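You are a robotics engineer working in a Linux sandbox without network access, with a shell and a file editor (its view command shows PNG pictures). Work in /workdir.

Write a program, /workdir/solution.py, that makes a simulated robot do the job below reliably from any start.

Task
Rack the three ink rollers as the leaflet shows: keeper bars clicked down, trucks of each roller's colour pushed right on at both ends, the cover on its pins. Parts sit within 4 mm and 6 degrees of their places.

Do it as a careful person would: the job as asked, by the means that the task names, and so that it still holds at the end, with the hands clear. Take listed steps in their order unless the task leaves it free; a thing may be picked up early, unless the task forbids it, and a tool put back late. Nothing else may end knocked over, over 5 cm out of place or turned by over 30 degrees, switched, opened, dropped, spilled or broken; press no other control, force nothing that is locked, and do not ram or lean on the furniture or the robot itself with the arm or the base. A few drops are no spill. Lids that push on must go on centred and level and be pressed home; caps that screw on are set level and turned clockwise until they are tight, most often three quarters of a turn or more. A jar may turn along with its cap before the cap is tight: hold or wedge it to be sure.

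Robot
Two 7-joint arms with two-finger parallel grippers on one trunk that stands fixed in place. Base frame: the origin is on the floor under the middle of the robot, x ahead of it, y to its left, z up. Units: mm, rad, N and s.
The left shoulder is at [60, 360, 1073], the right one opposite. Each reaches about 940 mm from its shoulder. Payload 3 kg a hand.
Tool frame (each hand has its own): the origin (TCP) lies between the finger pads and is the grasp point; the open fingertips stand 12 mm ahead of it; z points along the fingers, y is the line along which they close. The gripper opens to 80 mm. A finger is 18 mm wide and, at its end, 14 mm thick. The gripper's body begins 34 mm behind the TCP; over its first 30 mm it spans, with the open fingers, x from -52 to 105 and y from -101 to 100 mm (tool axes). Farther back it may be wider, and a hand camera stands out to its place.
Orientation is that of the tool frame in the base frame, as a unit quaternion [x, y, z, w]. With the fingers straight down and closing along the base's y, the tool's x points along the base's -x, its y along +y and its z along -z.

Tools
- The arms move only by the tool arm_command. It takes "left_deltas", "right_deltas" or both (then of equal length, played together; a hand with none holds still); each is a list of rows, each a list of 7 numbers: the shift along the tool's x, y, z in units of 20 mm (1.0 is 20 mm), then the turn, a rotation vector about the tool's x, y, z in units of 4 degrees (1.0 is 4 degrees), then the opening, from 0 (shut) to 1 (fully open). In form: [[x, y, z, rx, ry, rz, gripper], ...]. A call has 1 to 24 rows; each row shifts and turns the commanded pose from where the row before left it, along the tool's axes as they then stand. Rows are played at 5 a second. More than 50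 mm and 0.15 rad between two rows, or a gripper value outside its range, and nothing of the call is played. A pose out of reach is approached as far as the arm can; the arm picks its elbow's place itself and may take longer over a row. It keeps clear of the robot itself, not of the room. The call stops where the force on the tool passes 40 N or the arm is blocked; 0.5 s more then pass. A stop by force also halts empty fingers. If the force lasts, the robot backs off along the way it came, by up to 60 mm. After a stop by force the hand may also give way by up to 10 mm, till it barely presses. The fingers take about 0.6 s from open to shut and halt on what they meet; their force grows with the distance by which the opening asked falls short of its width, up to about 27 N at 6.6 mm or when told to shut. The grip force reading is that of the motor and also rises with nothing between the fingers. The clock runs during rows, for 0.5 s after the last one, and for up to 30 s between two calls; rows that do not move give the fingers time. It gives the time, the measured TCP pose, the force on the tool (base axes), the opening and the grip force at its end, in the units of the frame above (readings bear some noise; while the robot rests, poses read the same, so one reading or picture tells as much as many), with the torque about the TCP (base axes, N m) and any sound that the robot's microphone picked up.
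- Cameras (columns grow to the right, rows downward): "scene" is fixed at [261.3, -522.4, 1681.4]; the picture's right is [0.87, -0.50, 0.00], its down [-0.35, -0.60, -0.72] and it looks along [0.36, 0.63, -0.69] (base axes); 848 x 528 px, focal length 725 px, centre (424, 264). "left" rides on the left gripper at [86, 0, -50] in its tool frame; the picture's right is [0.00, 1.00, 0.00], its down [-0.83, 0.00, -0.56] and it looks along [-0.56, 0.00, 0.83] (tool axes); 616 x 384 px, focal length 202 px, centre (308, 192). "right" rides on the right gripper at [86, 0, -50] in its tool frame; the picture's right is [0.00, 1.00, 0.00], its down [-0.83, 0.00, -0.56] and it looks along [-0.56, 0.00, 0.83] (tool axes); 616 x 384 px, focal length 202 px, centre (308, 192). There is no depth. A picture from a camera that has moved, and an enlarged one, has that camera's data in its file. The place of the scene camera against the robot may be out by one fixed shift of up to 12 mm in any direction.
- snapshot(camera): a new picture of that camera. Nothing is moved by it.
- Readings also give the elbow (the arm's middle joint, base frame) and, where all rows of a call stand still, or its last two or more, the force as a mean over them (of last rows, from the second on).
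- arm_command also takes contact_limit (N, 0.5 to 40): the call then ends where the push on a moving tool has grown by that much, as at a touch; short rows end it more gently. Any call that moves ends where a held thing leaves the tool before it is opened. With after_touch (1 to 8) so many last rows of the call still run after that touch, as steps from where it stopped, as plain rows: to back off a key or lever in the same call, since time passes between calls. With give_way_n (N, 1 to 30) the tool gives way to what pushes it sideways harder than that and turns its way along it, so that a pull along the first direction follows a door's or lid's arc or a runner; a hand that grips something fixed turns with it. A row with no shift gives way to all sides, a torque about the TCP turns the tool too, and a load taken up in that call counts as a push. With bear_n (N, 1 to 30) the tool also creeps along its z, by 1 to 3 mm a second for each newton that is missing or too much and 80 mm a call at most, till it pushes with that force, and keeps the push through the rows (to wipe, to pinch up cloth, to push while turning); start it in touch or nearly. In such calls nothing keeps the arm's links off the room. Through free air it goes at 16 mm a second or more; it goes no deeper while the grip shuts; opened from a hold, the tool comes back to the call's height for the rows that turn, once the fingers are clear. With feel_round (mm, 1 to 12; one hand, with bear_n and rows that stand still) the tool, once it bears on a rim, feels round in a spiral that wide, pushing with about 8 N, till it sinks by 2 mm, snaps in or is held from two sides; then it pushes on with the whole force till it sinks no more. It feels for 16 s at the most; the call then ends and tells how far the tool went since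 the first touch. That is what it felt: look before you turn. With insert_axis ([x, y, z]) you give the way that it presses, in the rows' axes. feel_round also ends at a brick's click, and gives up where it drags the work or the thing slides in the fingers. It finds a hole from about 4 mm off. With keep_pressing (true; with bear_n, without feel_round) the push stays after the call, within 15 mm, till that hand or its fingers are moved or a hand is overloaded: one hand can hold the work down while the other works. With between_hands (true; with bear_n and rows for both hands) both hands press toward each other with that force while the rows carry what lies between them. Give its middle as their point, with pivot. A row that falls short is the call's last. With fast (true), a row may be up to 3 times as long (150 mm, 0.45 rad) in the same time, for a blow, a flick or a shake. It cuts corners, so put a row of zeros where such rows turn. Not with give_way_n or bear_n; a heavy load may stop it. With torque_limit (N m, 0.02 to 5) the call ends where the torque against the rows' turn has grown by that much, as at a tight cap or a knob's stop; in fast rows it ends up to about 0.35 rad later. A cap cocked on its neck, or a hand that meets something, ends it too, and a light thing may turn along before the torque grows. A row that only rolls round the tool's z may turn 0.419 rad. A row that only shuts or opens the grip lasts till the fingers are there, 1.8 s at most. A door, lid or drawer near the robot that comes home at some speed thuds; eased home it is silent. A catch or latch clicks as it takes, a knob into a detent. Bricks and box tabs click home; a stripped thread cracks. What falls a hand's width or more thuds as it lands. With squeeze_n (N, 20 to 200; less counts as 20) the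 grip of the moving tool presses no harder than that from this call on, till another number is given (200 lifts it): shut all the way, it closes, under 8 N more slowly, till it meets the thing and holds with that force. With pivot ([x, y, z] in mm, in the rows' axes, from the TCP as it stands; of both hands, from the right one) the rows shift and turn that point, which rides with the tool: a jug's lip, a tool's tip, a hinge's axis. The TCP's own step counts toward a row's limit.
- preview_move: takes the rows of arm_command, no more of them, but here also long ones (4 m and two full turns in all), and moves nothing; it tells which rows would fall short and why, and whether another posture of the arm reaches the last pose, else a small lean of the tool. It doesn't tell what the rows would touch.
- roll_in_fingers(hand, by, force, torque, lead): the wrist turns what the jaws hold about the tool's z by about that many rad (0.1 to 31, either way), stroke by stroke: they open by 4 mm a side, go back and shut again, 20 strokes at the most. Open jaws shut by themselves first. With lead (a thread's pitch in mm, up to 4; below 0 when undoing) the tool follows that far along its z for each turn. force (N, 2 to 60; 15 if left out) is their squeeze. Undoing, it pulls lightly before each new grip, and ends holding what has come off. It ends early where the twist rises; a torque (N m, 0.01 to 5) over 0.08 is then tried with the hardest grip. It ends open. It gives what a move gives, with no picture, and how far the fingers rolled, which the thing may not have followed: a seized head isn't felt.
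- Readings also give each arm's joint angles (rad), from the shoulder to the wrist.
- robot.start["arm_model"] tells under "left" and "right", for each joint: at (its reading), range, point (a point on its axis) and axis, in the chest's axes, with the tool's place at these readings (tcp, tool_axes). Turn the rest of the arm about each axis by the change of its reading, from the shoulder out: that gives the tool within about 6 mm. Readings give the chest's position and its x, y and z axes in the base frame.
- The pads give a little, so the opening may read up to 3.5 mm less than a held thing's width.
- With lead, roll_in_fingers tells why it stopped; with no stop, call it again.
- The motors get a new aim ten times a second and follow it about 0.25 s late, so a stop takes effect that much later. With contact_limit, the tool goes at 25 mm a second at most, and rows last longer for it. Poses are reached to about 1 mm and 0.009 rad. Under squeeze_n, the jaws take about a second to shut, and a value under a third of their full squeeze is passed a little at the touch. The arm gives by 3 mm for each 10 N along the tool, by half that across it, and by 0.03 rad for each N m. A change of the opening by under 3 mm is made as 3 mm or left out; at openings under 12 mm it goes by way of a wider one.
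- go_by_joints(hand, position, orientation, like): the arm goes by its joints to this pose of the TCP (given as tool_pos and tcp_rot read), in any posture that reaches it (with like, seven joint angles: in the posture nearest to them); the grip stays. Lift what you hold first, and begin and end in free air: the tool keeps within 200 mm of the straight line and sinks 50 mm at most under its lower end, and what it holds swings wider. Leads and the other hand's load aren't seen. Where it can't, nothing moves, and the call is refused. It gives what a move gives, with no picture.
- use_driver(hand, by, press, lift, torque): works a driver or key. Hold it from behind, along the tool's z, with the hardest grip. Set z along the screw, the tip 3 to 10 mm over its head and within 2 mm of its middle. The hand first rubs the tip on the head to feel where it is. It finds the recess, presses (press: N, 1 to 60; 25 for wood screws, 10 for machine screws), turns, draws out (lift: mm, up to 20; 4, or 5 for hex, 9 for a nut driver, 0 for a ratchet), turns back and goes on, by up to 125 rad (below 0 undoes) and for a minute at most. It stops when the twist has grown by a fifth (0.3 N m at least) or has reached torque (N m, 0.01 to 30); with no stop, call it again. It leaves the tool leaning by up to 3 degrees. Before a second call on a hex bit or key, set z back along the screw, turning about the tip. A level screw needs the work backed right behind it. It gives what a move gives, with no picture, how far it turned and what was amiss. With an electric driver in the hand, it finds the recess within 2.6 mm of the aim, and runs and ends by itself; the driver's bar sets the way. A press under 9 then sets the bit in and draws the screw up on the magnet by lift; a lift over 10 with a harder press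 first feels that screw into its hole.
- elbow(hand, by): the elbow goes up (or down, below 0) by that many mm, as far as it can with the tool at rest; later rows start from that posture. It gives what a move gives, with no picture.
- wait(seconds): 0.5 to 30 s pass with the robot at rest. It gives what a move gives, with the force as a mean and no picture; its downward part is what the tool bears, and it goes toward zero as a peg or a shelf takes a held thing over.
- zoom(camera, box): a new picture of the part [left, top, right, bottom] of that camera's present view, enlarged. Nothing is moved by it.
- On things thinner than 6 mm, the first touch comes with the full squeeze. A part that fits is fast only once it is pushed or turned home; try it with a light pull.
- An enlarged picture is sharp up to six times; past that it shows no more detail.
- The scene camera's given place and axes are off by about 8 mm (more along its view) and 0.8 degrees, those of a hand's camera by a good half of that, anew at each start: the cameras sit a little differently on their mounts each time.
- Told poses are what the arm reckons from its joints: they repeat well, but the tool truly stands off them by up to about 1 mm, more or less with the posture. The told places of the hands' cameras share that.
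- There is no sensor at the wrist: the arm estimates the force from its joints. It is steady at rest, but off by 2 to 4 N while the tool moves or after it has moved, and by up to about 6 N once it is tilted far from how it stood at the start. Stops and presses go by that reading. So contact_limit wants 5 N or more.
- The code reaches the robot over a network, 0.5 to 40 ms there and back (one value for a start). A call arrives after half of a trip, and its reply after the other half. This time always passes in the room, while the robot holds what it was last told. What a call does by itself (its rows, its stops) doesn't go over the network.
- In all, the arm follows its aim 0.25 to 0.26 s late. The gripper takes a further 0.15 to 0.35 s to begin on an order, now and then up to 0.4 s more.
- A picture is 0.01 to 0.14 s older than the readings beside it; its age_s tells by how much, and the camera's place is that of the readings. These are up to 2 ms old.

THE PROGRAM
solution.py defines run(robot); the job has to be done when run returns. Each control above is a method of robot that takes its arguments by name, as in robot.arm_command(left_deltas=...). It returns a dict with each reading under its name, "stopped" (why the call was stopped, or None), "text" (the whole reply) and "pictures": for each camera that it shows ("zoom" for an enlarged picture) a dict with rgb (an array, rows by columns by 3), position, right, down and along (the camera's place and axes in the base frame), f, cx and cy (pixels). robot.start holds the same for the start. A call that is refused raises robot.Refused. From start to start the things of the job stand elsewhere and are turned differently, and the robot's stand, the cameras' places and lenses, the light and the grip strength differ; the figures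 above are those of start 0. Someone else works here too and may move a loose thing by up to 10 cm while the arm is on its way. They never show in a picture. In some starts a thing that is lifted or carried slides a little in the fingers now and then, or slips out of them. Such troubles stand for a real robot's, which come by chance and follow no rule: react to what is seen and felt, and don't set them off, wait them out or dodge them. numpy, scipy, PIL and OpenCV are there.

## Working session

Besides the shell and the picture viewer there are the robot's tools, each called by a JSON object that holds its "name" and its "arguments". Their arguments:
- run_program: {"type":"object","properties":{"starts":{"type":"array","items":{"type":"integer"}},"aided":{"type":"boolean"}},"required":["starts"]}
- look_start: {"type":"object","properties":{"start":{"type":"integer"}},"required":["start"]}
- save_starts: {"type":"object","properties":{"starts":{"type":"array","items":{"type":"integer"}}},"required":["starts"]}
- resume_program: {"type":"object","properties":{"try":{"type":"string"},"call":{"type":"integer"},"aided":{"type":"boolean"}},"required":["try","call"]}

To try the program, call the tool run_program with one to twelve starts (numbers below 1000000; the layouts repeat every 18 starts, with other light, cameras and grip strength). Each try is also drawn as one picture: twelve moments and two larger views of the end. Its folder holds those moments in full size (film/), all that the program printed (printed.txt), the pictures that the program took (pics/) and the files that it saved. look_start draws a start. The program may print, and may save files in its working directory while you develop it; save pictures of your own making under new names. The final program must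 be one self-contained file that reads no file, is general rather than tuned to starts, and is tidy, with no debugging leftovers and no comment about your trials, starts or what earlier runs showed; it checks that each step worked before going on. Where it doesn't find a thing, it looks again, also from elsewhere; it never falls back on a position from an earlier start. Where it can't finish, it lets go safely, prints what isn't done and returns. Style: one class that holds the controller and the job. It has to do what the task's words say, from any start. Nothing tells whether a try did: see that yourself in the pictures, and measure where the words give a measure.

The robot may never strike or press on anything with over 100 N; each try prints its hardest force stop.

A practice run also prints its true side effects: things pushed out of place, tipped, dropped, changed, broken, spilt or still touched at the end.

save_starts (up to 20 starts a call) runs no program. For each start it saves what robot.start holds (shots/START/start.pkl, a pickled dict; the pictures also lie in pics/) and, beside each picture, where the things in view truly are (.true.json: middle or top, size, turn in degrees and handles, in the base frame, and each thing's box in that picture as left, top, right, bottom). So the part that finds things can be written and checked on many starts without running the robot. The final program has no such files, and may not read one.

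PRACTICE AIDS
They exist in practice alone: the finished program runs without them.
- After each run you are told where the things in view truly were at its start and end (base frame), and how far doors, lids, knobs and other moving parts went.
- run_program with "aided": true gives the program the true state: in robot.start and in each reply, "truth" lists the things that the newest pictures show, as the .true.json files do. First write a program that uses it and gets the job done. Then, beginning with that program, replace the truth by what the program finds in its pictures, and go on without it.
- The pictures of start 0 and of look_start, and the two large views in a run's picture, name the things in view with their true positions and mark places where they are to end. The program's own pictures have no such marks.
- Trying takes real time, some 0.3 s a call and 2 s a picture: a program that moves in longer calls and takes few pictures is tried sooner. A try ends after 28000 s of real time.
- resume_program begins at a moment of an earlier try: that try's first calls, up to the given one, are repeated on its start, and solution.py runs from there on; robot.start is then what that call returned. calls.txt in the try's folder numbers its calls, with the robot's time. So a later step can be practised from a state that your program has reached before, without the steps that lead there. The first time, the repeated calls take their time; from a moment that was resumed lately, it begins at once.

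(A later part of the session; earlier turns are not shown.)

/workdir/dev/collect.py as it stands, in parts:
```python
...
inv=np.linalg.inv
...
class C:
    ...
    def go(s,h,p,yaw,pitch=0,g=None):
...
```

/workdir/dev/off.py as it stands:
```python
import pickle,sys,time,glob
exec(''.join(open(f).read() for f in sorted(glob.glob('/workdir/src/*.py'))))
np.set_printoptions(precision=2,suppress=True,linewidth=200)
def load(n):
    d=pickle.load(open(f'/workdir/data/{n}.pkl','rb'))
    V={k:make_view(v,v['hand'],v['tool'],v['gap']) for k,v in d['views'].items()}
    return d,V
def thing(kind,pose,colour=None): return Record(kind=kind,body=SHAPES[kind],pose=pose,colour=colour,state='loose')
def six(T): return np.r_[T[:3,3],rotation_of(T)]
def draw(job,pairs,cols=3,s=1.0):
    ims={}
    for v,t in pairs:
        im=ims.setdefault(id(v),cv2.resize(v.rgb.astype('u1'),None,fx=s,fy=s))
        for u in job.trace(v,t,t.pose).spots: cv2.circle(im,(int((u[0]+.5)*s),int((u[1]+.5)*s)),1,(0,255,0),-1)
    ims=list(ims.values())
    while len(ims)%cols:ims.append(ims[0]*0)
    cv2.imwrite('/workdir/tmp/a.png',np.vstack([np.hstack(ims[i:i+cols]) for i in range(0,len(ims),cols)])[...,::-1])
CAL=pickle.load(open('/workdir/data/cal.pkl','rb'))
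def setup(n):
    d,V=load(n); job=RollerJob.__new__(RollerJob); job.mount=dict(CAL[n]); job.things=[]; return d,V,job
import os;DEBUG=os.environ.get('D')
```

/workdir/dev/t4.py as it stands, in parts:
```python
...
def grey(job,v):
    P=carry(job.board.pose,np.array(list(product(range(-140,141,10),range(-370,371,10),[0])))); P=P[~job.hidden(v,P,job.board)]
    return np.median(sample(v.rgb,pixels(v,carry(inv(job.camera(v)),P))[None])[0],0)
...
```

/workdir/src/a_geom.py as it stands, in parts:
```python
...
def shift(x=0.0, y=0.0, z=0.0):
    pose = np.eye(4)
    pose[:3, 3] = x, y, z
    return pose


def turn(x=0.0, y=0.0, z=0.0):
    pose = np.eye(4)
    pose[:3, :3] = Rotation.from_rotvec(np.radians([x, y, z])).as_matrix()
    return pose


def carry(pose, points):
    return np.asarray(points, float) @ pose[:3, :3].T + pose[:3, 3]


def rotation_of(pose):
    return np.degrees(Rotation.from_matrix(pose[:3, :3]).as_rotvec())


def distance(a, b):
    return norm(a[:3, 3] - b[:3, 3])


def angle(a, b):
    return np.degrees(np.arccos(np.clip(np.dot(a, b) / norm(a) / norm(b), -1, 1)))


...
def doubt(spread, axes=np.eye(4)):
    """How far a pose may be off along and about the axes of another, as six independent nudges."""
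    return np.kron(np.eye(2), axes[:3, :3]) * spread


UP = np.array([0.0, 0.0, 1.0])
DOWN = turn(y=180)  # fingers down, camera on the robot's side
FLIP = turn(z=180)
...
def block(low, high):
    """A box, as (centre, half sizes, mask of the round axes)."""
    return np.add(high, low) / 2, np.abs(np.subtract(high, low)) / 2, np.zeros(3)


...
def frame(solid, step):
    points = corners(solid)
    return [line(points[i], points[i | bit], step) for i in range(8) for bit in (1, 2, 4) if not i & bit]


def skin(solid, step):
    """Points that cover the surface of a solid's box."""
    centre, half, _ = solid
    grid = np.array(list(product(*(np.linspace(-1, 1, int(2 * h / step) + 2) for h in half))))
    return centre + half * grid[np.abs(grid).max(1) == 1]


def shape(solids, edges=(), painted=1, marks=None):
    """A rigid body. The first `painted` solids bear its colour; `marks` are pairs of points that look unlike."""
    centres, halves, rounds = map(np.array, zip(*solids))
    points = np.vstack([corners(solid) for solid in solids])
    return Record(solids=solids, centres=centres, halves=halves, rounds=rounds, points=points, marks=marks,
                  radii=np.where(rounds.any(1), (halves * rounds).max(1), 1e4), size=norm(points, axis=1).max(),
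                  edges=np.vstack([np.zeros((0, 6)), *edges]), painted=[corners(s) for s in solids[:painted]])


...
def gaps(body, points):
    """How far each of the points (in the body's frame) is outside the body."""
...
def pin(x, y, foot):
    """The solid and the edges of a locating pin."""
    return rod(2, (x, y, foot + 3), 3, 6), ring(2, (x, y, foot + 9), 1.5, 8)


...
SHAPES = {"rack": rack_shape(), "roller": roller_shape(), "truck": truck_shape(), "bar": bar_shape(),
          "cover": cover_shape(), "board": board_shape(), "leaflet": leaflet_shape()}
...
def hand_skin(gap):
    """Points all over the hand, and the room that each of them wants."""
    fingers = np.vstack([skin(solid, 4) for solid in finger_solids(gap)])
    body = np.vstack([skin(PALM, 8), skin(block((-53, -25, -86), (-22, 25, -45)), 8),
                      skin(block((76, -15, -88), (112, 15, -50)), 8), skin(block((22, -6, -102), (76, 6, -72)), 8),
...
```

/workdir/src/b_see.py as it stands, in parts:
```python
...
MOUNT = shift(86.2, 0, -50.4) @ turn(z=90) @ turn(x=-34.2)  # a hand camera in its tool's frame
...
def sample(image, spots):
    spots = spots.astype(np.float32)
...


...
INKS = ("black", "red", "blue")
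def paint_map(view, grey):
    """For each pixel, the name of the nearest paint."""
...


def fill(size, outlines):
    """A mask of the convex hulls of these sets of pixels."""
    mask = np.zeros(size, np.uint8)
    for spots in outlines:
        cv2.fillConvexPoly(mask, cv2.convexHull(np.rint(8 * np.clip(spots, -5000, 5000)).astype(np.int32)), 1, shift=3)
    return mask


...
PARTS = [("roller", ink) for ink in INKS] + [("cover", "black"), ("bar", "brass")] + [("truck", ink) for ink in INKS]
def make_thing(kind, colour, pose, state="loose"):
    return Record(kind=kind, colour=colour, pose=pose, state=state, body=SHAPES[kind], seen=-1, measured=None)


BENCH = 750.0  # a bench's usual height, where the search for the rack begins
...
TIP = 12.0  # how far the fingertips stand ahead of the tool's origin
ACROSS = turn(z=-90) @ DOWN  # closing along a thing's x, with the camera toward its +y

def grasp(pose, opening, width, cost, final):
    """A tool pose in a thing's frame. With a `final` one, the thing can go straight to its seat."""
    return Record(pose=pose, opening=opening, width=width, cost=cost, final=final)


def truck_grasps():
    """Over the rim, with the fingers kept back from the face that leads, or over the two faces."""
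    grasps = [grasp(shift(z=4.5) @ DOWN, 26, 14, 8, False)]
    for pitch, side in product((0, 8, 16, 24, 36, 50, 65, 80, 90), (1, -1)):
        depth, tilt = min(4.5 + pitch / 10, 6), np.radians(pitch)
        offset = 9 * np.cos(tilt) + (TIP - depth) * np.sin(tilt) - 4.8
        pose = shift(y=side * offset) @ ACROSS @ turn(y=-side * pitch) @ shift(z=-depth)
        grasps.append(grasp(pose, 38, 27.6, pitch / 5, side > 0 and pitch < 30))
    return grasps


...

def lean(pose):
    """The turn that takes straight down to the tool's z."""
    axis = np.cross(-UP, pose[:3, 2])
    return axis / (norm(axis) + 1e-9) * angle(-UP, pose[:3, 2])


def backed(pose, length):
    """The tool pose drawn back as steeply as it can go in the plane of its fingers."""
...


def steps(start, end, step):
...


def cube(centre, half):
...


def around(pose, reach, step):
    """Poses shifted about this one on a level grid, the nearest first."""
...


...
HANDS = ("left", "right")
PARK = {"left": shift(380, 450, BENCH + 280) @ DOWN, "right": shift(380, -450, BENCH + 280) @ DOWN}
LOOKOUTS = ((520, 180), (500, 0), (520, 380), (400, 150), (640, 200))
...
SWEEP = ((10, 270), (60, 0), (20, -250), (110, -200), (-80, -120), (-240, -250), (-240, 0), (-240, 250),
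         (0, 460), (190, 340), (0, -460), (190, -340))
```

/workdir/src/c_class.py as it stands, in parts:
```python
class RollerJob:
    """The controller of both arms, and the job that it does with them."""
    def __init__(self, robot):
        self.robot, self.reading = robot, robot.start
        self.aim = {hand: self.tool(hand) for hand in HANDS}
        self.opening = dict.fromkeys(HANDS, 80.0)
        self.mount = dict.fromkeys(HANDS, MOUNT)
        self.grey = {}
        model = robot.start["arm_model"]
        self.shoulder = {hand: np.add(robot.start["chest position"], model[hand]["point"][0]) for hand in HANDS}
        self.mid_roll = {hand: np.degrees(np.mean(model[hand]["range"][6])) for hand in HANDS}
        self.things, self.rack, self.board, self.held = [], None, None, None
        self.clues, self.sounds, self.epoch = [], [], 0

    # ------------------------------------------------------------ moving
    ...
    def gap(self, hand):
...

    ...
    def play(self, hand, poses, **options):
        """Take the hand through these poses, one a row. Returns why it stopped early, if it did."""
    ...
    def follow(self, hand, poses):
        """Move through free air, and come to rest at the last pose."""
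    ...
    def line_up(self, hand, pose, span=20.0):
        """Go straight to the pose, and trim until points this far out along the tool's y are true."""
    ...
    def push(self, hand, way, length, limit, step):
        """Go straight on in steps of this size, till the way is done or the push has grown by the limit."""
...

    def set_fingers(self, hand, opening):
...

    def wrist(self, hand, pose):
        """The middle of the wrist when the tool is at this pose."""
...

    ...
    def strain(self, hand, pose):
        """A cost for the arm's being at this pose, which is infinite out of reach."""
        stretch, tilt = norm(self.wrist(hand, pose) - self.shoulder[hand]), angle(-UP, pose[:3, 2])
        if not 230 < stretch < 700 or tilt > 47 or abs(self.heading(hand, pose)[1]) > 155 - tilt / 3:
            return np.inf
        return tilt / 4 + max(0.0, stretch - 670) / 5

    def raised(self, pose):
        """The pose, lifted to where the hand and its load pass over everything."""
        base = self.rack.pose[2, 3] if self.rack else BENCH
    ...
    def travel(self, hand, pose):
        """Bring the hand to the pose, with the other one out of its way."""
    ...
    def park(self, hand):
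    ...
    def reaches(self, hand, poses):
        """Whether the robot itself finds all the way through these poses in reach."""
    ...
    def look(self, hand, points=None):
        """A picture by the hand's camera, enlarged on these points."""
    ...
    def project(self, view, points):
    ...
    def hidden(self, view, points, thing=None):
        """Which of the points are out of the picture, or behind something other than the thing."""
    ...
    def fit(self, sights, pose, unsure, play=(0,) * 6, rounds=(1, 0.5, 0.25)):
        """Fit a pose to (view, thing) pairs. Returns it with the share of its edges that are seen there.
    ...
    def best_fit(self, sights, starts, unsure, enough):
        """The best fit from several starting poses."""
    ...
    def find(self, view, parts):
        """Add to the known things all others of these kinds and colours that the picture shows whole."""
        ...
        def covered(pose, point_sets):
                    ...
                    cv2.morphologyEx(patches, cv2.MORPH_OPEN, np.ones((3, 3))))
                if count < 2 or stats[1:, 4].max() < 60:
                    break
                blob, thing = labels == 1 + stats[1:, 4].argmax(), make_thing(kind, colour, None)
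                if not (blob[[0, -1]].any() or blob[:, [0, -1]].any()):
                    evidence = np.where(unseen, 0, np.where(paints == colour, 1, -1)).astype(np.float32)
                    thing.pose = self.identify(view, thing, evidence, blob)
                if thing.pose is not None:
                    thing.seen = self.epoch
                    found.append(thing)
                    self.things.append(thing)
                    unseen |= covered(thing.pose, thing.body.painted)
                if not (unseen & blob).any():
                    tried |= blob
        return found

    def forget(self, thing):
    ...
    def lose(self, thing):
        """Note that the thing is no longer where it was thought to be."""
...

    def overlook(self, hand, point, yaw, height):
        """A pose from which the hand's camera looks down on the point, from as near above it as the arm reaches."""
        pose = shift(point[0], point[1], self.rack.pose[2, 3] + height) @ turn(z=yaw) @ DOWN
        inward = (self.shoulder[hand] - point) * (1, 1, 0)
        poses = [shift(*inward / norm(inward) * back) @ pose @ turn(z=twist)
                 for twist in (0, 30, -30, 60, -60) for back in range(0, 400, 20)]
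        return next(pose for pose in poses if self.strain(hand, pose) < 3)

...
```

View /workdir/tmp/a.png

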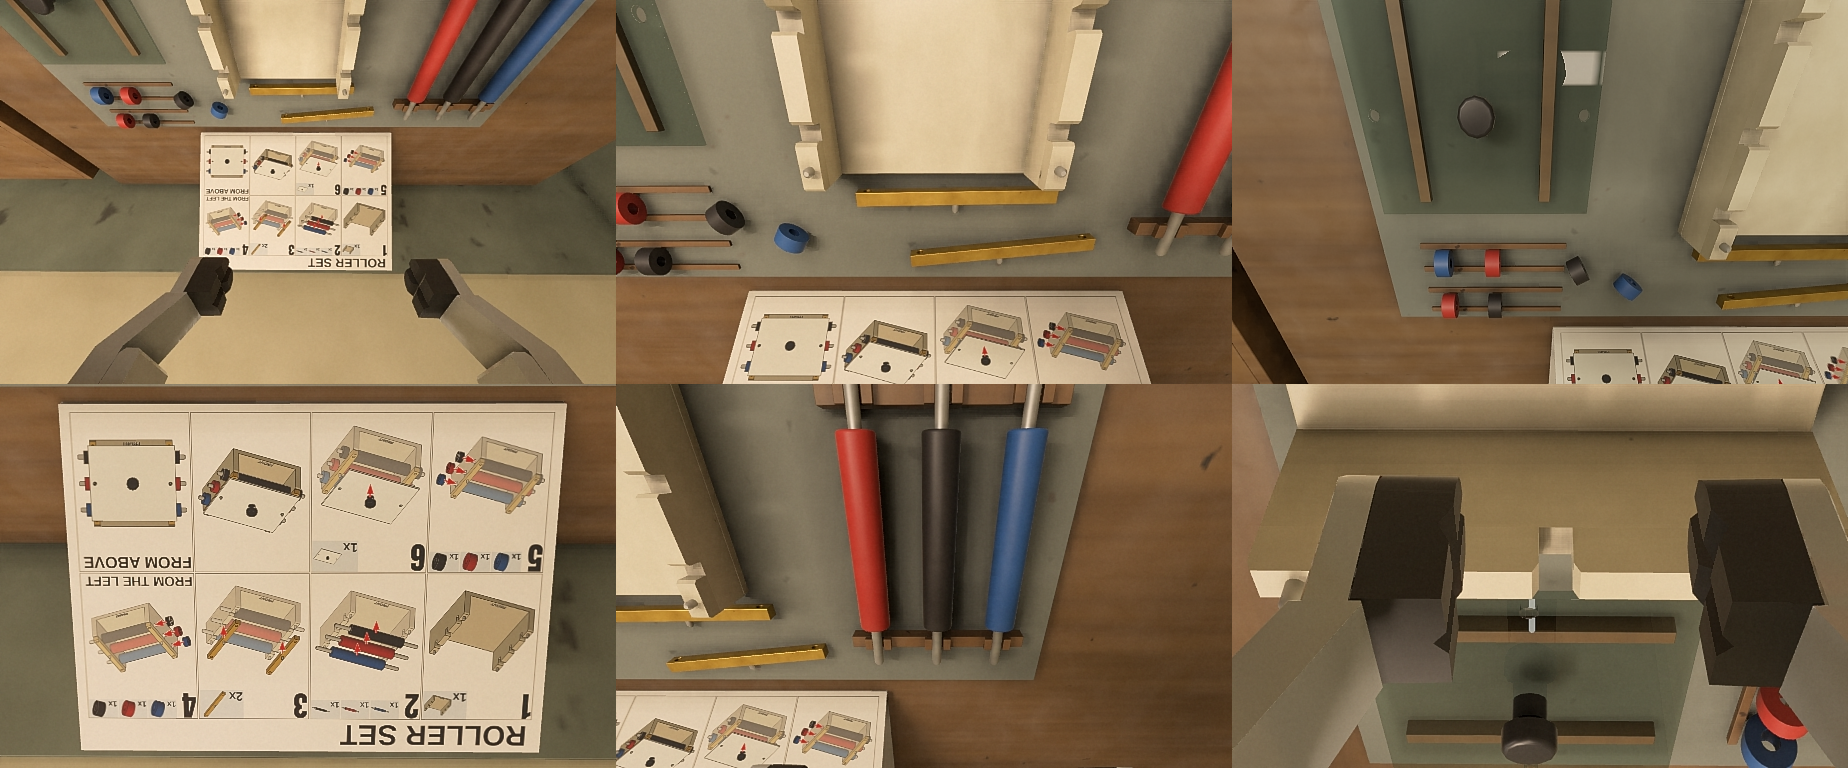

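```bash
cd /workdir; python3 - <<'E'
import re
b=open('src/b_see.py').read()
i=b.index('def grasp(pose'); j=b.index('def lean(pose)')
b=b[:i]+'''def grasp(pose, opening, width, cost, final, snug=0.0):
    """A tool pose in a thing's frame, met from `snug` higher up its z. A `final` one can seat the thing."""
    return Record(pose=pose, opening=opening, width=width, cost=cost, final=final, snug=snug)


def truck_grasps():
    """Over the rim, with the fingers kept back from the face that leads, or over the two faces."""
    grasps = [grasp(shift(z=4.5) @ DOWN @ turn(y=pitch), 26, 14, 8, False) for pitch in (0,)]
    for pitch, side in product((0, 8, 16, 24, 36, 50, 65, 80, 90), (1, -1)):
        depth, tilt = min(4.5 + pitch / 10, 6), np.radians(pitch)
        offset = 9 * np.cos(tilt) + (TIP - depth) * np.sin(tilt) - 4.2
        pose = shift(y=side * offset) @ ACROSS @ turn(y=-side * pitch) @ shift(z=-depth)
        grasps.append(grasp(pose, 38, 27.6, pitch / 5, side > 0 and pitch < 30))
    return grasps


def bar_grasps():
    """By the pin, with a corner of the fingers on the bar's top, or by the body beside the pin."""
    grasps = [grasp(shift(side * corner, 0, 12) @ DOWN @ turn(y=side * pitch) @ shift(9 * side, 0, -TIP),
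                    22, 6, pitch % 40 / 3, pitch < 45, 3.0)
              for pitch, corner in ((0, 9), (6, 8.5), (12, 7), (20, 5), (80, -2.8), (90, -4.5)) for side in (1, -1)]
    for (roll, width), y, camera in product(((0, 14), (90, 12)), (-18, 18), (np.eye(4), FLIP)):
        grasps.append(grasp(shift(0, y, 6) @ turn(y=roll) @ shift(z=9) @ ACROSS @ camera, 26, width, 2, False))
    return grasps


GRASPS = {"truck": truck_grasps(), "bar": bar_grasps(),
          "roller": [grasp(ACROSS @ turn(y=pitch) @ shift(z=-depth), 44, 27.8, depth + abs(pitch), True)
                     for pitch in (0, 12, -12, 25, -25) for depth in (0, 3)],
          "cover": [grasp(shift(z=20) @ turn(z=yaw) @ ACROSS @ turn(y=pitch), 48, 27.2, yaw / 10 + abs(pitch), True)
                    for pitch in (0, 12, -12) for yaw in (0, 90)]}
# How far a thing may sit off its grasp, along and about the tool's axes.
PLAY = {"truck": (2, 0.3, 2, 0.5, 4, 0.7), "roller": (2, 0.3, 2, 0.5, 2, 0.5),
        "bar": (1.5, 0.3, 1.5, 1, 4, 2), "cover": (1.5, 0.3, 2, 1, 2, 4)}
# How far before its seat a thing is lined up, and for how much of the way it may catch on something.
ENTRY = {"roller": (28, 20), "bar": (12, 8), "truck": (33, 12), "cover": (12, 8)}
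# The ways to put a thing down on the table, each with its cost. A tilted thing drops on to its foot when let go.
PUTS = {"roller": [(0, np.eye(4))], "cover": [(0, np.eye(4))],
        "truck": [(abs(tilt), turn(z=90) @ turn(x=tilt)) for tilt in (0, 8, -8, 16, -16)],
        "bar": [(abs(tilt) / 3 + 50 * (abs(tilt) > 45), turn(y=tilt))
                for tilt in (0, 20, -20, 35, -35, 90, -90)]}


def spun(kind, pose):
    """The pose, and those that a round thing looks the same in when it is rolled about its axis."""
    spins = [0]
    if kind in ("roller", "truck"):
        spins = (0, 8, -8, 16, -16, 25, -25) if abs(pose[2, 1]) < 0.7 else range(0, 360, 15)
    return [pose @ turn(y=spin) for spin in spins]


def twins(kind, pose):
    """The poses in which a thing looks the same as in this one."""
    return spun(kind, pose) + spun(kind, pose @ FLIP)


'''+b[j:]
b=b.replace('''[grasp(shift(z=4.5) @ DOWN @ turn(y=pitch), 26, 14, 8, False) for pitch in (0,)]''','''[grasp(shift(z=4.5) @ DOWN, 26, 14, 8, False)]''')
b+='''# Tool places over the rack (x, y, z, yaw, opening) from which a camera is measured.
STATIONS = {"left": ((0, 0, 170, 0, 80), (0, 40, 140, -90, 30), (0, 0, 170, -170, 80)),
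            "right": ((-70, -80, 170, 0, 80), (-20, -100, 140, 90, 30))}
# Free places on the table in front of the board, in the board's frame.
SPOTS = [(x, y, -12) for x in (-250, -290) for y in (-130, -30, 70, -230, 170)]
# Sideways corrections for a thing that has caught on the way to its seat.
RETRIES = ((0, 0), (0, 0), (0, 1.3), (0, -1.3), (1.3, 0), (-1.3, 0))


def task_list(order):
    """The leaflet's steps, each with its part, its seat in the rack's frame, and the way that it goes in."""
    slots = list(zip(order, (-56, 0, 56)))
    sides = (("left", np.eye(4)), ("right", FLIP))
    tasks = [(f"the {ink} roller", "roller", ink, shift(x, 0, 56)) for ink, x in slots]
    tasks += [(f"the {side} keeper bar", "bar", "brass", facing @ shift(0, 83.5, 66) @ turn(z=90))
              for side, facing in sides]
    tasks += [(f"the {side} {ink} truck", "truck", ink, shift(x, 0, 56) @ facing @ shift(y=97.5))
              for side, facing in sides for ink, x in slots]
    tasks.append(("the cover", "cover", "black", shift(z=78)))
    return [Record(name=name, kind=kind, colour=colour, seat=seat, thing=None,
                   way=-seat[:3, 1 if kind == "truck" else 2]) for name, kind, colour, seat in tasks]
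'''
b=b.replace('''body=SHAPES[kind], seen=-1, measured=None)''','''body=SHAPES[kind])''')
open('src/b_see.py','w').write(b)

a=open('src/a_geom.py').read()
a=a.replace('''radii=np.where(rounds.any(1), (halves * rounds).max(1), 1e4), size=norm(points, axis=1).max(),''','''radii=np.where(rounds.any(1), (halves * rounds).max(1), 1e4), low=points.min(0), high=points.max(0),''')
open('src/a_geom.py','w').write(a)

c=open('src/c_class.py').read()
c=c.replace('''        self.things, self.rack, self.board, self.held = [], None, None, None
        self.clues, self.sounds, self.epoch = [], [], 0
''','''        self.things, self.rack, self.board, self.held = [], None, None, None
        self.tasks, self.clues, self.shunned, self.sounds = [], [], [], []
''')
c=c.replace('''                    thing.seen = self.epoch
''','')
i=c.index('    def overlook(')
c=c[:i]+'''    def shows(self, view, paints, thing):
        """The share of the thing's visible side that has its colour; nan if too little of it is in sight."""
        points = carry(thing.pose, thing.body.centres[0] + 0.65 * (skin(thing.body.solids[0], 5) - thing.body.centres[0]))
        seen = ~self.hidden(view, points, thing)
        columns, rows = np.rint(self.project(view, points[seen])).astype(int).T
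        return np.mean(paints[rows, columns] == thing.colour) if seen.mean() > 0.5 else np.nan

    def refresh(self, view):
        """Drop the loose things that the picture contradicts, and add those that are new in it."""
        paints = paint_map(view, self.grey[view.hand])
        for thing in list(self.things):
            if thing.state == "loose" and self.shows(view, paints, thing) < 0.55:
                self.lose(thing)
        return self.find(view, [part for part in PARTS if self.wanted(*part)])

    def wanted(self, kind, colour):
        return any((task.kind, task.colour, task.thing) == (kind, colour, None) for task in self.tasks)

    def loose(self, kind, colour):
        return [t for t in self.things if (t.kind, t.colour, t.state) == (kind, colour, "loose")]

    def within_reach(self, hand, pose):
        """The pose, drawn toward the shoulder and turned till the arm is at ease in it."""
        inward = (self.shoulder[hand] - pose[:3, 3]) * (1, 1, 0)
        poses = (shift(*inward / norm(inward) * back) @ pose @ turn(z=twist)
                 for twist in (0, 30, -30, 60, -60) for back in range(0, 400, 20))
        ease = 3 + angle(-UP, pose[:3, 2]) / 4
        return next((near for near in poses if self.strain(hand, near) < ease), PARK[hand])

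    def survey(self, point, yaw=0.0):
        """Look down on the point with the nearer hand, and note the loose parts round it."""
        hand, height = HANDS[int(point[1] < 0)], self.board.pose[2, 3]
        self.opening[hand] = 80.0
        self.travel(hand, self.within_reach(
            hand, shift(*point[:2], height + 240) @ turn(z=yaw if hand == "right" else -yaw) @ DOWN))
        self.refresh(self.look(hand, cube((*point[:2], height + 10), (165, 165, 20))))

    def search(self, kind, colour):
        """Look for a part where things were last lost, then all over the board and round it, from several sides."""
        places = carry(self.board.pose, [(x, y, 0) for x, y in SWEEP])
        for yaw, point in [*product((0, 90, -90), self.clues[:3]), *product((0, 80), places)]:
            self.survey(point, yaw)
            if self.loose(kind, colour):
                return True
        return False

    # ------------------------------------------------------------ getting ready

    def find_rack(self):
        """Look for the rack from high up, at one place after another."""
        self.opening["left"] = 80.0
        for x, y in LOOKOUTS:
            self.travel("left", shift(x, y, BENCH + 300) @ DOWN)
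            view = self.look("left")
            if self.board is None:
                light = view.rgb.sum(2)
                palest = (light >= np.percentile(light, 94)) & (light <= np.percentile(light, 99))
                self.grey["left"] = np.median(view.rgb[palest], 0) / np.exp((0.61, 0.55, 0.51))
            self.forget(self.rack)
            for rack in self.find(view, [("rack", "pale")]):
                self.rack, rack.state = rack, "fixed"
                return view
        raise RuntimeError("the rack isn't to be seen")

    def look_at_rack(self, hand):
        return self.look(hand, carry(self.rack.pose, cube((0, 0, 40), (112, 122, 42))))

    def calibrate(self, hand):
        """Measure how the hand's camera sits, from its fingers and from several sides of the rack."""
        sights, fingers = [], []
        for x, y, z, yaw, self.opening[hand] in STATIONS[hand]:
            self.travel(hand, self.within_reach(hand, self.rack.pose @ shift(x, y, z) @ turn(z=yaw) @ DOWN))
            sights.append((self.look_at_rack(hand), self.rack))
            if len(fingers) < 2:
                view = self.look(hand, carry(self.tool(hand), cube((0, 0, 2), (16, self.gap(hand) / 2 + 28, 18))))
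                fingers.append((view, view.fingers))
        mounts = []
        for guess in sorted(product(range(-16, 17, 4), range(-12, 13, 4), range(-14, 15, 7)), key=norm):
            self.mount[hand] = MOUNT @ shift(*guess)
            mounts.append((self.fit(fingers, np.eye(4), doubt(0), (2, 2, 3, 0.1, 0.1, 0.3))[1], self.mount[hand]))
            if mounts[-1][0] > 0.7:
                break
        self.mount[hand] = max(mounts, key=lambda result: result[0])[1]
        starts = [shift(z=z) @ pose for pose in around(self.rack.pose, (20, 20), 10) for z in (0, -10, 10)]
        pose, share = self.best_fit(sights[:1], starts, doubt((5, 5, 4, 0.3, 0.3, 2)), 0.55)
        for _ in range(2):
            pose, share = self.fit(sights + fingers, pose, doubt((3, 3, 3, 0.1, 0.1, 0.5)),
                                   (1.5, 1.5, 1.5, 0.7, 0.7, 0.7), ())
        if min(self.fit([sight], pose, doubt(0), rounds=())[1] for sight in sights) < 0.5:
            raise RuntimeError(f"the {hand} camera's views of the rack don't agree")
        self.rack.pose = shift(*pose[:3, 3]) @ turn(z=rotation_of(pose)[2])

    def find_board(self, view):
        board = make_thing("board", "grey", None, "fixed")
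        board.pose, share = self.best_fit([(view, board)], around(self.rack.pose @ shift(45), (100, 100), 20),
                                          doubt((8, 8, 0.5, 0.1, 0.1, 2)), 0.7)
        if share < 0.5:
            raise RuntimeError("the board isn't to be seen")
        self.forget(self.board)
        self.board = board
        self.things.append(board)

    def learn_grey(self, view):
        """Note how the board looks to this camera."""
        points = carry(self.board.pose, list(product(range(-140, 141, 10), range(-370, 371, 10), [0])))
        spots = self.project(view, points[~self.hidden(view, points, self.board)])
        self.grey[view.hand] = np.median(sample(view.rgb, spots[None])[0], 0)

    def read_leaflet(self):
        """The rollers' colours from front to rear, as the leaflet's second step draws them."""
        leaflet = make_thing("leaflet", "pale", None, "fixed")
        usual = self.board.pose @ shift(177, -25, -6)
        for back, side in ((0, 0), (60, 60), (60, -60)):
            self.travel("left", self.within_reach("left", usual @ shift(-222 - back, side, 346) @ DOWN @ turn(y=-35)))
            view = self.look("left", carry(usual, [(x, y, z) for x, z in ((-25, -15), (170, 280)) for y in (-300, 300)]))
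            starts = [pose @ turn(y=-60) for pose in around(usual, (20, 140), 20)]
            leaflet.pose, share = self.best_fit([(view, leaflet)], starts, doubt((8, 12, 3, 0.2, 3, 1.5)), 0.8)
            panel = carry(leaflet.pose, list(product(range(165, 246), range(95), [0])))
            order = ink_order(sample(view.rgb, self.project(view, panel).reshape(81, 95, 2)))
            if share > 0.6 and order:
                self.things.append(leaflet)
                return order
        raise RuntimeError("the leaflet can't be read")

    def get_ready(self):
        """Find the rack, the board and the leaflet, and measure both cameras."""
        self.things, self.rack, self.board = [], None, None
        view = self.find_rack()
        self.calibrate("left")
        self.find_board(view)
        self.learn_grey(view)
        order = self.read_leaflet()
        self.calibrate("right")
        self.learn_grey(self.look("right"))
        self.tasks = task_list(order)
'''
open('src/c_class.py','w').write(c)

b=open('src/b_see.py').read()
b=b.replace('''def fill(size, outlines):''','''def ink_order(panel):
    """The three inks in the order in which a drawing's rows show them, or None if one is missing."""
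    red, green, blue = np.log((panel + 4) / (np.percentile(panel, 90, axis=(0, 1)) + 4)).transpose(2, 0, 1)
    masks = {"red": red - green > 0.5, "blue": blue - red > 0.5, "black": np.max([red, green, blue], 0) < -0.8}
    rows = {}
    for ink, mask in masks.items():
        count, _, stats, centres = cv2.connectedComponentsWithStats(
            cv2.morphologyEx(mask.astype(np.uint8), cv2.MORPH_OPEN, np.ones((3, 3))))
        if count < 2 or stats[1:, 4].max() < 60:
            return None
        rows[ink] = centres[1 + stats[1:, 4].argmax(), 1]
    return sorted(INKS, key=rows.get)


def fill(size, outlines):''')
open('src/b_see.py','w').write(b)
E
cat > src/d_job.py <<'E'

    # ------------------------------------------------------------ planning

    def room(self, hand, pose, opening, part, gripped):
        """How much spare room (up to 3 mm) the hand has at this pose. The part counts only where it is gripped."""
        points, wanted = hand_skin(opening)
        points, wanted = np.vstack([carry(pose, points), self.wrist(hand, pose)]), np.r_[wanted, 70.0]
        least = min(3.0, (points[:, 2] - wanted).min() - self.board.pose[2, 3] + 12)
        for thing in self.things:
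            if least > 0 and (gripped or thing is not part):
                local, slack = carry(inv(thing.pose), points), 4.0 * (thing is part)
                near = np.maximum(thing.body.low - local, local - thing.body.high).max(1) < wanted + 3
                near &= wanted > slack / 2
                least = (gaps(thing.body, local[near]) - wanted[near]).min(initial=least)
        return least

    def easiest(self, hand, grip, part, choices, budget, gripped):
        """The cheapest of these (cost, pose) choices for the part that the hand can get to with this grasp."""
        def cost_of(cost, pose):
            tool = pose @ grip.pose
            change = distance(tool, self.aim[hand]) / 300 + norm(rotation_of(inv(tool) @ self.aim[hand])) / 60
            return cost + self.strain(hand, tool) + change * gripped, pose

        best = budget, None
        for cost, pose in sorted((cost_of(*choice) for choice in choices), key=lambda choice: choice[0]):
            spare = 3.0
            for back in (0, 12, 30, 60):
                if spare > 0 and cost + 2 * (3 - spare) < best[0]:
                    spare = min(spare, self.room(hand, backed(pose @ grip.pose, back), grip.opening, part, gripped))
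            if spare > 0 and cost + 2 * (3 - spare) < best[0]:
                best = cost + 2 * (3 - spare), pose
        return best

    def plan(self, parts, goals, final):
        """The easiest way to take one of the parts and bring it to one of the goals, if there is any."""
        best = Record(cost=np.inf)
        for grip, part, hand in product(sorted(GRASPS[parts[0].kind], key=lambda g: g.cost), parts, HANDS):
            if (grip.final or not final) and grip.cost < best.cost:
                starts = [(grip.cost, pose) for pose in twins(part.kind, part.pose)]
                cost, start = self.easiest(hand, grip, part, starts, best.cost, True)
                if start is not None:
                    cost, goal = self.easiest(hand, grip, part, [(cost + c, g) for c, g in goals], best.cost, False)
                    if goal is not None:
                        best = Record(cost=cost, part=part, hand=hand, grasp=grip, start=start, goal=goal, final=final)
        return best if best.cost < np.inf else None

    def seats(self, task):
        seat = self.rack.pose @ task.seat
        return [(0, pose) for pose in (spun if task.kind == "truck" else twins)(task.kind, seat)]

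    def rests(self, parts):
        """Poses in which such a part can be put down at the first free place in front of the board."""
        body = parts[0].body
        others = np.vstack([carry(thing.pose, skin(block(thing.body.low, thing.body.high), 20))
                            for thing in self.things if thing.kind != "board" and thing.state != "held"])
        for spot in SPOTS:
            place = self.board.pose @ shift(*spot)
            if gaps(body, carry(inv(place), others) * (1, 1, 0)).min() > 60:
                return [(cost, place @ shift(z=-carry(rest, body.points)[:, 2].min()) @ heading @ rest)
                        for cost, rest in PUTS[parts[0].kind] for heading in (np.eye(4), FLIP)]
        return []

    def choose(self, parts, task):
        """A plan that takes one of the parts to the task's seat or, failing that, to where it is easier to get at."""
        plan = (task and self.plan(parts, self.seats(task), True)) or self.plan(parts, self.rests(parts), False)
        if not plan:
            for part in parts:
                self.lose(part)
            raise RuntimeError(f"there is no clear way to take the {parts[0].kind}")
        return plan

    # ------------------------------------------------------------ handling

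    def look_closely(self, hand, part):
        """Find the part anew from just above it. Returns it, or None if it isn't there any more."""
        self.forget(part)
        bounds = cube((part.body.low + part.body.high) / 2, (part.body.high - part.body.low) / 2 + 22)
        self.refresh(self.look(hand, carry(part.pose, bounds)))
        for found in self.loose(part.kind, part.colour):
            if distance(found.pose, part.pose) < 20:
                return found
        self.lose(part)
        return None

    def approach(self, parts, task):
        """Bring a hand over one of the parts. Returns a plan that a close look and the robot's reach confirm."""
        plan = self.choose(parts, task)
        for _ in range(4):
            hand, hover = plan.hand, backed(plan.start @ plan.grasp.pose, 60)
            self.opening[hand] = 60.0
            self.travel(hand, hover)
            part = self.look_closely(hand, plan.part)
            if part is None:
                raise RuntimeError(f"the {plan.part.kind} isn't where it was")
            plan = self.choose([part], task)
            tools = [pose @ plan.grasp.pose for pose in (plan.start, plan.goal)]
            near = backed(tools[0], 60)
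            if plan.hand == hand and distance(near, hover) < 20 and norm(rotation_of(inv(near) @ hover)) < 20:
                if self.reaches(hand, tools):
                    return plan
                self.shunned.append((hand, tools[self.reaches(hand, tools[:1])]))
                plan = self.choose([part], task)
        raise RuntimeError(f"no way to take the {plan.part.kind} held up")

    def pinch(self, hand, part, pose, grip):
        """Bring the open fingers round the part, which lies at this pose, and shut them."""
        tool, aside = pose @ grip.pose, shift(*pose[:3, 2] * grip.snug)
        self.opening[hand] = grip.opening
        self.follow(hand, steps(self.aim[hand], backed(aside @ tool, 50), 20))
        self.line_up(hand, backed(aside @ tool, 30))
        way = tool[:3, 3] - backed(tool, 1)[:3, 3]
        if self.push(hand, way, 30, 8, 3) and distance(self.tool(hand), aside @ tool) > 4:
            self.shunned.append((hand, tool))
            raise RuntimeError(f"the fingers met something on the way to the {part.kind}")
        if grip.snug:
            self.push(hand, -pose[:3, 2], grip.snug + 0.7, 6, 1)
        self.set_fingers(hand, 0.0)
        if abs(self.gap(hand) - grip.width + 1) > 2.5:
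            self.set_fingers(hand, grip.opening)
            raise RuntimeError(f"the fingers didn't get hold of the {part.kind}")
        part.state, part.hand, part.width, part.grasp, part.grip = "held", hand, grip.width, grip, inv(grip.pose)
        self.held = part

    def take(self, plan):
        hand = plan.hand
        self.pinch(hand, plan.part, plan.start, plan.grasp)
        if self.push(hand, UP, 25, 18, 5):
            self.release(0)
            raise RuntimeError(f"the {plan.part.kind} is caught on something")

    def release(self, back):
        part, self.held = self.held, None
        part.state = "loose"
        self.set_fingers(part.hand, part.grasp.opening)
        self.follow(part.hand, steps(self.aim[part.hand], backed(self.aim[part.hand], back), 12))

    def measure_held(self):
        """Measure how the part sits in the fingers."""
        part = self.held
        tool = self.tool(part.hand)
        bounds = cube((part.body.low + part.body.high) / 2, (part.body.high - part.body.low) / 2 + 10)
        view = self.look(part.hand, carry(part.pose, bounds))
        slides = sorted(product((0, -4, 4, -8, 8), (0, 4, -4, 8), (0, -8, 8, -16, 16)), key=norm)
        starts = [tool @ shift(x, 0, z) @ turn(y=tilt) @ part.grip for x, z, tilt in slides]
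        pose, share = self.best_fit([(view, part)], starts, doubt(PLAY[part.kind], tool), 0.6)
        if share < 0.35:
            raise RuntimeError(f"the {part.kind} can't be made out in the fingers")
        part.pose, part.grip = pose, inv(tool) @ pose

    def measure_rack(self, hand):
        """Measure where the rack stands now. What is seated in it goes along."""
        view = self.look_at_rack(hand)
        starts = [pose @ turn(z=yaw) for pose in around(self.rack.pose, (100, 100), 10) for yaw in (0, -8, 8)]
        pose, share = self.best_fit([(view, self.rack)], starts, doubt((3, 3, 0.7, 0.05, 0.05, 1.5)), 0.55)
        if share < 0.45:
            raise RuntimeError("the rack isn't where it was")
        moved, self.rack.pose = distance(pose, self.rack.pose), pose
        for task in self.tasks:
            if task.thing:
                task.thing.pose = pose @ task.seat
        return moved

    def put_down(self, goal):
        """Set the held part down on the table."""
        part = self.held
        self.travel(part.hand, shift(z=25) @ goal @ inv(part.grip))
        self.measure_held()
        self.follow(part.hand, steps(self.aim[part.hand], shift(z=10) @ goal @ inv(part.grip), 8))
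        self.push(part.hand, -UP, 12.5, 6, 1.5)
        self.release(50)

    def drive_home(self, task, goal):
        """Push the held part along its way on to the goal. Returns whether it got there."""
        part, way = self.held, self.rack.pose[:3, :3] @ task.way

        def short():
            return (goal[:3, 3] - part.pose[:3, 3]) @ way

        ahead, narrows = ENTRY[task.kind]
        if short() > ahead - narrows:
            self.push(part.hand, way, short() - ahead + narrows, 8, 1.5)
        if short() > ahead - narrows + 2.5:
            return False
        self.sounds.clear()
        if short() > 4:
            self.push(part.hand, way, short() - 3, 12, 3)
        if short() > 5.5:
            return False
        if task.kind == "bar":
            for limit in (28, 36):
                for _ in range(6):
                    if "snap" not in "".join(self.sounds) and self.push(part.hand, way, 3, limit, 0.75):
                        break
            return "snap" in "".join(self.sounds)
        self.push(part.hand, way, short() + (5 if task.kind == "cover" else 2.5), 14, 1)
        return short() < 2

    def seat(self, task, goal):
        """Bring the held part into its seat, and let go of it there."""
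        part, hand, spin = self.held, self.held.hand, inv(self.rack.pose) @ goal

        def entry(sideways=(0, 0)):
            offset = np.dot(sideways, [(1, 0, 0), np.cross(task.way, (1, 0, 0))]) - ENTRY[task.kind][0] * task.way
            return self.rack.pose @ shift(*offset) @ spin @ inv(part.grip)

        for sideways in RETRIES:
            for _ in range(3):
                self.travel(hand, shift(z=35) @ entry())
                if self.measure_rack(hand) < 10:
                    break
            self.measure_held()
            self.follow(hand, steps(self.aim[hand], shift(z=30) @ entry(sideways), 12))
            self.line_up(hand, entry(sideways), 20 if task.kind == "truck" else 60)
            start = self.aim[hand]
            if self.drive_home(task, self.rack.pose @ spin):
                return self.release(55)
            self.follow(hand, steps(self.aim[hand], start, 5))
        raise RuntimeError(f"{task.name} won't go into its seat")

    def offset_from_seat(self, hand, task, part):
        """Measure a part at its seat. Returns its offset in the seat's frame, or None if it isn't seen there."""
        seat = self.rack.pose @ task.seat
        bounds = cube((part.body.low + part.body.high) / 2, (part.body.high - part.body.low) / 2 + 20)
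        view = self.look(hand, carry(seat, bounds))
        starts = [shift(*-out * self.rack.pose[:3, :3] @ task.way) @ seat for out in range(0, ENTRY[task.kind][0], 4)]
        spread = (0.7, 2, 0.5, 1, 1, 1) if task.kind in ("roller", "truck") else (1, 1, 1.5, 0.7, 0.7, 0.7)
        part.pose, share = self.best_fit([(view, part)], starts, doubt(spread, seat), 0.5)
        if share < 0.35 or self.shows(view, paint_map(view, self.grey[hand]), part) < 0.5:
            return None
        return inv(seat) @ part.pose

    def confirm(self, hand, task, part):
        """See that the part is in its seat. A truck that stands off is pushed on again."""
        for _ in range(3):
            offset = self.offset_from_seat(hand, task, part)
            if offset is None:
                break
            if norm(offset[:3, 3]) < 2.5 and angle(offset[:3, 1], (0, 1, 0)) < 4:
                part.state, part.pose, task.thing = "seated", self.rack.pose @ task.seat, part
                return
            if task.kind != "truck":
                break
            self.pinch(hand, part, part.pose, part.grasp)
            self.drive_home(task, self.rack.pose @ task.seat)
            self.release(55)
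        task.thing = None
        self.lose(part)
        raise RuntimeError(f"{task.name} isn't in its seat")

    def recover(self):
        """Put down what is held, and draw both hands up and away."""
        for hand in HANDS:
            self.aim[hand] = self.tool(hand)
        for hand in HANDS:
            if self.held and self.held.hand == hand:
                part = self.held
                grip = grasp(inv(part.grip), part.grasp.opening, part.width, 0, False)
                goal = self.easiest(hand, grip, part, self.rests([part]), np.inf, False)[1]
                if goal is None:
                    self.push(hand, -UP, 200, 8, 4)
                    self.release(0)
                else:
                    self.put_down(goal)
            if self.raised(self.aim[hand])[2, 3] > self.aim[hand][2, 3]:
                self.play(hand, steps(self.aim[hand], backed(self.aim[hand], 60), 15))

    # ------------------------------------------------------------ the job

    def persist(self, tries, done, action):
        """Repeat an action till its end is reached, starting afresh after each mishap."""
        for _ in range(tries):
            if done():
                break
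            try:
                self.recover()
                action()
            except (RuntimeError, self.robot.Refused) as trouble:
                print(f"Trying again: {trouble}.")
            except LookupError as missing:
                print(f"Giving up: {missing}.")
                break
        return done()

    def lying_bars(self):
        return [bar for bar in self.loose("bar", "brass") if bar.pose[2, 2] < 0.7]

    def right_a_bar(self):
        plan = self.approach(self.lying_bars()[:1], None)
        self.take(plan)
        self.put_down(plan.goal)

    def advance(self, task):
        """Take a part for the task to its seat, or one move nearer to it."""
        if not self.loose(task.kind, task.colour) and not self.search(task.kind, task.colour):
            raise LookupError(f"{task.name} is nowhere to be seen")
        plan = self.approach(self.loose(task.kind, task.colour), task)
        self.take(plan)
        if plan.final:
            self.seat(task, plan.goal)
            self.confirm(plan.hand, task, plan.part)
        else:
            self.put_down(plan.goal)

    def work(self):
        if not self.persist(3, lambda: self.tasks, self.get_ready):
            return
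        for x, y in SWEEP[2::-1]:
            self.survey(carry(self.board.pose, (x, y, 0)))
        self.persist(8, lambda: not self.lying_bars(), self.right_a_bar)
        for task in self.tasks:
            if not self.persist(12, lambda: task.thing, lambda: self.advance(task)):
                return

    def finish(self):
        self.recover()
        for hand in HANDS:
            self.park(hand)

    def run(self):
        try:
            self.work()
        finally:
            self.finish()
        undone = [task.name for task in self.tasks if not task.thing] if self.tasks else ["the whole job"]
        print("Not done: " + ", ".join(undone) + "." if undone else "The rollers are racked and covered.")


def run(robot):
    RollerJob(robot).run()
E
python3 - <<'E'
c=open('/workdir/src/c_class.py').read()
c=c.replace('''            return np.inf
        return tilt / 4 + max(0.0, stretch - 670) / 5
''','''            return np.inf
        failures = sum(other == hand and distance(pose, bad) < 10 and norm(rotation_of(inv(bad) @ pose)) < 7
                       for other, bad in self.shunned)
        return tilt / 4 + max(0.0, stretch - 670) / 5 + 20 * failures
''')
open('/workdir/src/c_class.py','w').write(c)
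E
cat > dev/t6.py <<'E'
exec(open('dev/off.py').read())
def world(n):
    d,V=load(n); r=d['rack']
    robot=Record(start={'arm_model':d['model'],'chest position':[0,0,1073],'left_tool_pos':[380,450,1030],'right_tool_pos':[380,-450,1030],'left_tcp_rot':[0,1,0,0],'right_tcp_rot':[0,1,0,0]})
    job=RollerJob(robot); job.mount=dict(CAL[n])
    job.rack=make_thing('rack','pale',shift(*r),'fixed'); job.things=[job.rack]
    job.find_board(V['wide']); job.learn_grey(V['s0']); job.learn_grey(V['s2'])
    leaflet=make_thing('leaflet','pale',None,'fixed'); usual=job.board.pose@shift(177,-25,-6); view=V['leaf']
    starts=[pose@turn(y=-60) for pose in around(usual,(20,140),20)]
    leaflet.pose,share=job.best_fit([(view,leaflet)],starts,doubt((8,12,3,.2,3,1.5)),.8)
    panel=carry(leaflet.pose,list(product(range(165,246),range(95),[0])))
    im=sample(view.rgb,job.project(view,panel).reshape(81,95,2)); order=ink_order(im)
    job.things.append(leaflet); job.tasks=task_list(INKS)
    job.info=(six(job.board.pose)-np.r_[r+[45,0,0],0,0,0],round(share,2),six(leaflet.pose)-np.r_[r,0,0,0],order); job.im=im
    return d,V,job
if __name__=='__main__':
  ims=[]
  for n in map(int,sys.argv[1:] or range(18,36)):
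    t0=time.time(); d,V,job=world(n); ims.append(job.im); print(n,*job.info,round(time.time()-t0,1)); t0=time.time(); seen=set(); out=[]
    for k in('s2','s0','s1'): job.refresh(V[k])
    for t in job.things[3:]:
            c=carry(t.pose,[0,0,{'cover':14,'bar':10}.get(t.kind,0)])
            cand=[(norm(c-x['centre']),i) for i,x in enumerate(d['truth']) if x['name'].endswith(t.kind) and (t.kind in('bar','cover') or t.colour in x['name'])]
            e,i=min(cand); x=d['truth'][i]
            if e<8: seen.add(i)
            if e>4.5 or t.kind=='bar' and min(t.pose[2,2],x['centre'][2]-760.5)<.5 or (t.kind=='truck' and abs(t.pose[2,1])>.2): out.append(f'{t.colour} {t.kind} e{e:.1f} z{t.pose[:3,2]} {c-d["rack"]}')
    miss=[x['name'] for i,x in enumerate(d['truth']) if i not in seen and 'rack' not in x['name'] and 'board' not in x['name'] and 'leaf' not in x['name']]
    print('   ',round(time.time()-t0,1),len(job.things)-3,len(job.clues),'MISS' if miss else '',*miss,'|',*out)
    pickle.dump([(t.kind,t.colour,t.pose,t.state) for t in job.things],open(f'data/w{n}.pkl','wb'))
  cv2.imwrite('tmp/a.png',np.hstack(ims)[::-1,::-1,::-1])
E
python3 dev/t6.py
```

```text
18 [ 0.46 -1.43  0.02 -0.    0.    0.02] 0.97 [230.46  13.81  -7.4    0.3  -60.14   0.54] ['black', 'red', 'blue'] 0.2
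    5.1 12 0  | brass bar e0.7 z[1.   0.03 0.  ] [168.49  35.83   6.62] black roller e4.8 z[-0.02  0.    1.  ] [ 45.47 273.93  16.26]
19 [ 0.63 -2.4  -0.34 -0.01  0.01  0.23] 1.0 [227.52  -0.55  -5.95  -0.08 -60.07   0.12] ['black', 'red', 'blue'] 0.1
    5.4 11 0 MISS dust cover |
20 [ 1.24 -0.11  0.31  0.02 -0.01 -0.22] 1.0 [224.48  -8.62  -5.08  -0.96 -60.27  -2.02] ['black', 'red', 'blue'] 0.1
    5.5 11 0 MISS black ink roller dust cover | black roller e13.2 z[ 0.01 -0.    1.  ] [ 51.1  278.92  10.32]
21 [ 1.21 -0.12  0.31 -0.01 -0.02  0.14] 1.0 [228.21  -1.06  -4.44   0.02 -60.18   0.04] ['black', 'red', 'blue'] 0.1
    6.2 11 0 MISS dust cover | brass bar e2.5 z[-0.99 -0.11 -0.01] [137.91  32.47   6.88]
22 [-0.58 -1.55  0.05 -0.    0.01  0.56] 1.0 [227.5    1.19  -5.61   0.07 -60.06   0.4 ] ['black', 'red', 'blue'] 0.1
    5.5 12 0 MISS dust cover | black truck e161.9 z[0.02 0.02 1.  ] [  -5.26 -279.95   14.25] brass bar e1.0 z[1.   0.06 0.  ] [187.85  55.04   6.81]
23 [-1.2  -0.75 -0.54  0.02  0.02 -0.13] 1.0 [222.53  21.67  -6.65   0.61 -60.     0.96] ['black', 'red', 'blue'] 0.2
    4.3 11 0 MISS dust cover |
24 [ 2.96 -0.15  0.31 -0.01 -0.03  0.21] 1.0 [228.53 -73.61  -4.06  -0.39 -60.16  -0.66] ['black', 'red', 'blue'] 0.3
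    7.6 11 1 MISS dust cover |
25 [-0.66 -1.86 -0.14 -0.    0.01  0.2 ] 0.99 [228.85 -19.81  -6.19   0.25 -59.96   0.52] ['black', 'red', 'blue'] 0.1
    5.9 11 0 MISS dust cover | brass bar e0.8 z[-0.96  0.29 -0.  ] [178.12  81.46   6.46]
26 [ 0.17 -1.1  -0.29  0.    0.01  0.13] 1.0 [219.2    8.49  -6.24  -0.16 -60.1   -0.36] ['black', 'red', 'blue'] 0.1
    4.7 11 0 MISS dust cover |
27 [ 0.96  0.36 -0.29  0.01  0.    0.13] 1.0 [227.75   0.56  -5.96   0.09 -60.17   0.02] ['black', 'red', 'blue'] 0.1
    5.1 11 0 MISS dust cover |
28 [ 0.96  0.35 -0.21  0.01 -0.    0.06] 1.0 [225.48 -27.67  -5.9    0.15 -60.08   0.18] ['black', 'red', 'blue'] 0.1
    6.6 11 0 MISS black roller truck dust cover | black cover e214.9 z[ 0. -0.  1.] [ 140.99 -127.38   11.52]
29 [-0.39  0.17 -0.65  0.02  0.02  0.04] 1.0 [223.03 -17.4   -6.8    0.75 -59.99   1.21] ['black', 'red', 'blue'] 0.1
    4.4 11 0 MISS dust cover | brass bar e1.2 z[1.   0.04 0.  ] [127.21  69.7    6.1 ] black roller e6.0 z[-0.  0.  1.] [ 45.09 278.93  17.57]
30 [ 0.86 -0.3  -0.09  0.   -0.    0.07] 1.0 [224.81  11.8   -5.93   0.46 -60.1    0.87] ['black', 'red', 'blue'] 0.1
    3.7 11 0 MISS dust cover |
31 [-0.03 -0.6  -0.29  0.01  0.01  0.19] 1.0 [228.08  -0.44  -6.07  -0.02 -60.02   0.17] ['black', 'red', 'blue'] 0.1
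    5.4 11 0 MISS dust cover | brass bar e0.9 z[-0.99  0.11 -0.  ] [162.16  33.93   6.12]
32 [ 2.01 -1.19  0.02 -0.01 -0.01  0.18] 1.0 [222.2    8.37  -5.45  -0.3  -60.12  -0.52] ['black', 'red', 'blue'] 0.1
    6.3 11 0 MISS black roller truck dust cover | black cover e158.6 z[ 0.01 -0.    1.  ] [ 121.3  -192.      9.22] black roller e5.6 z[-0.  0.  1.] [ 45.64 278.96  18.41]
33 [-1.07 -2.74 -0.5   0.01  0.02  0.11] 1.0 [225.93 -20.    -6.56   0.55 -60.1    1.05] ['black', 'red', 'blue'] 0.1
    3.6 11 0 MISS dust cover |
34 [ 0.5   1.34 -0.3   0.02  0.   -0.19] 1.0 [225.68 -27.47  -6.13   0.15 -60.17   0.12] ['black', 'red', 'blue'] 0.1
    4.5 11 0 MISS dust cover | brass bar e0.8 z[ 0.98 -0.19  0.  ] [133.52  12.95   6.43]
35 [ 0.22 -0.61 -0.34  0.    0.01  0.16] 1.0 [221.75   3.87  -6.19  -0.03 -60.     0.11] ['black', 'red', 'blue'] 0.1
    7.1 11 0 MISS black roller truck dust cover | black cover e168.0 z[ 0. -0.  1.] [ 128.58 -186.04    8.56] brass bar e1.2 z[1.   0.01 0.  ] [116.09  21.06   6.15] brass bar e1.0 z[0.99 0.1  0.  ] [169.07  67.44   6.16][ WARN:0@99.736] global loadsave.cpp:1063 imwrite_ Unsupported depth image for selected encoder is fallbacked to CV_8U.
```

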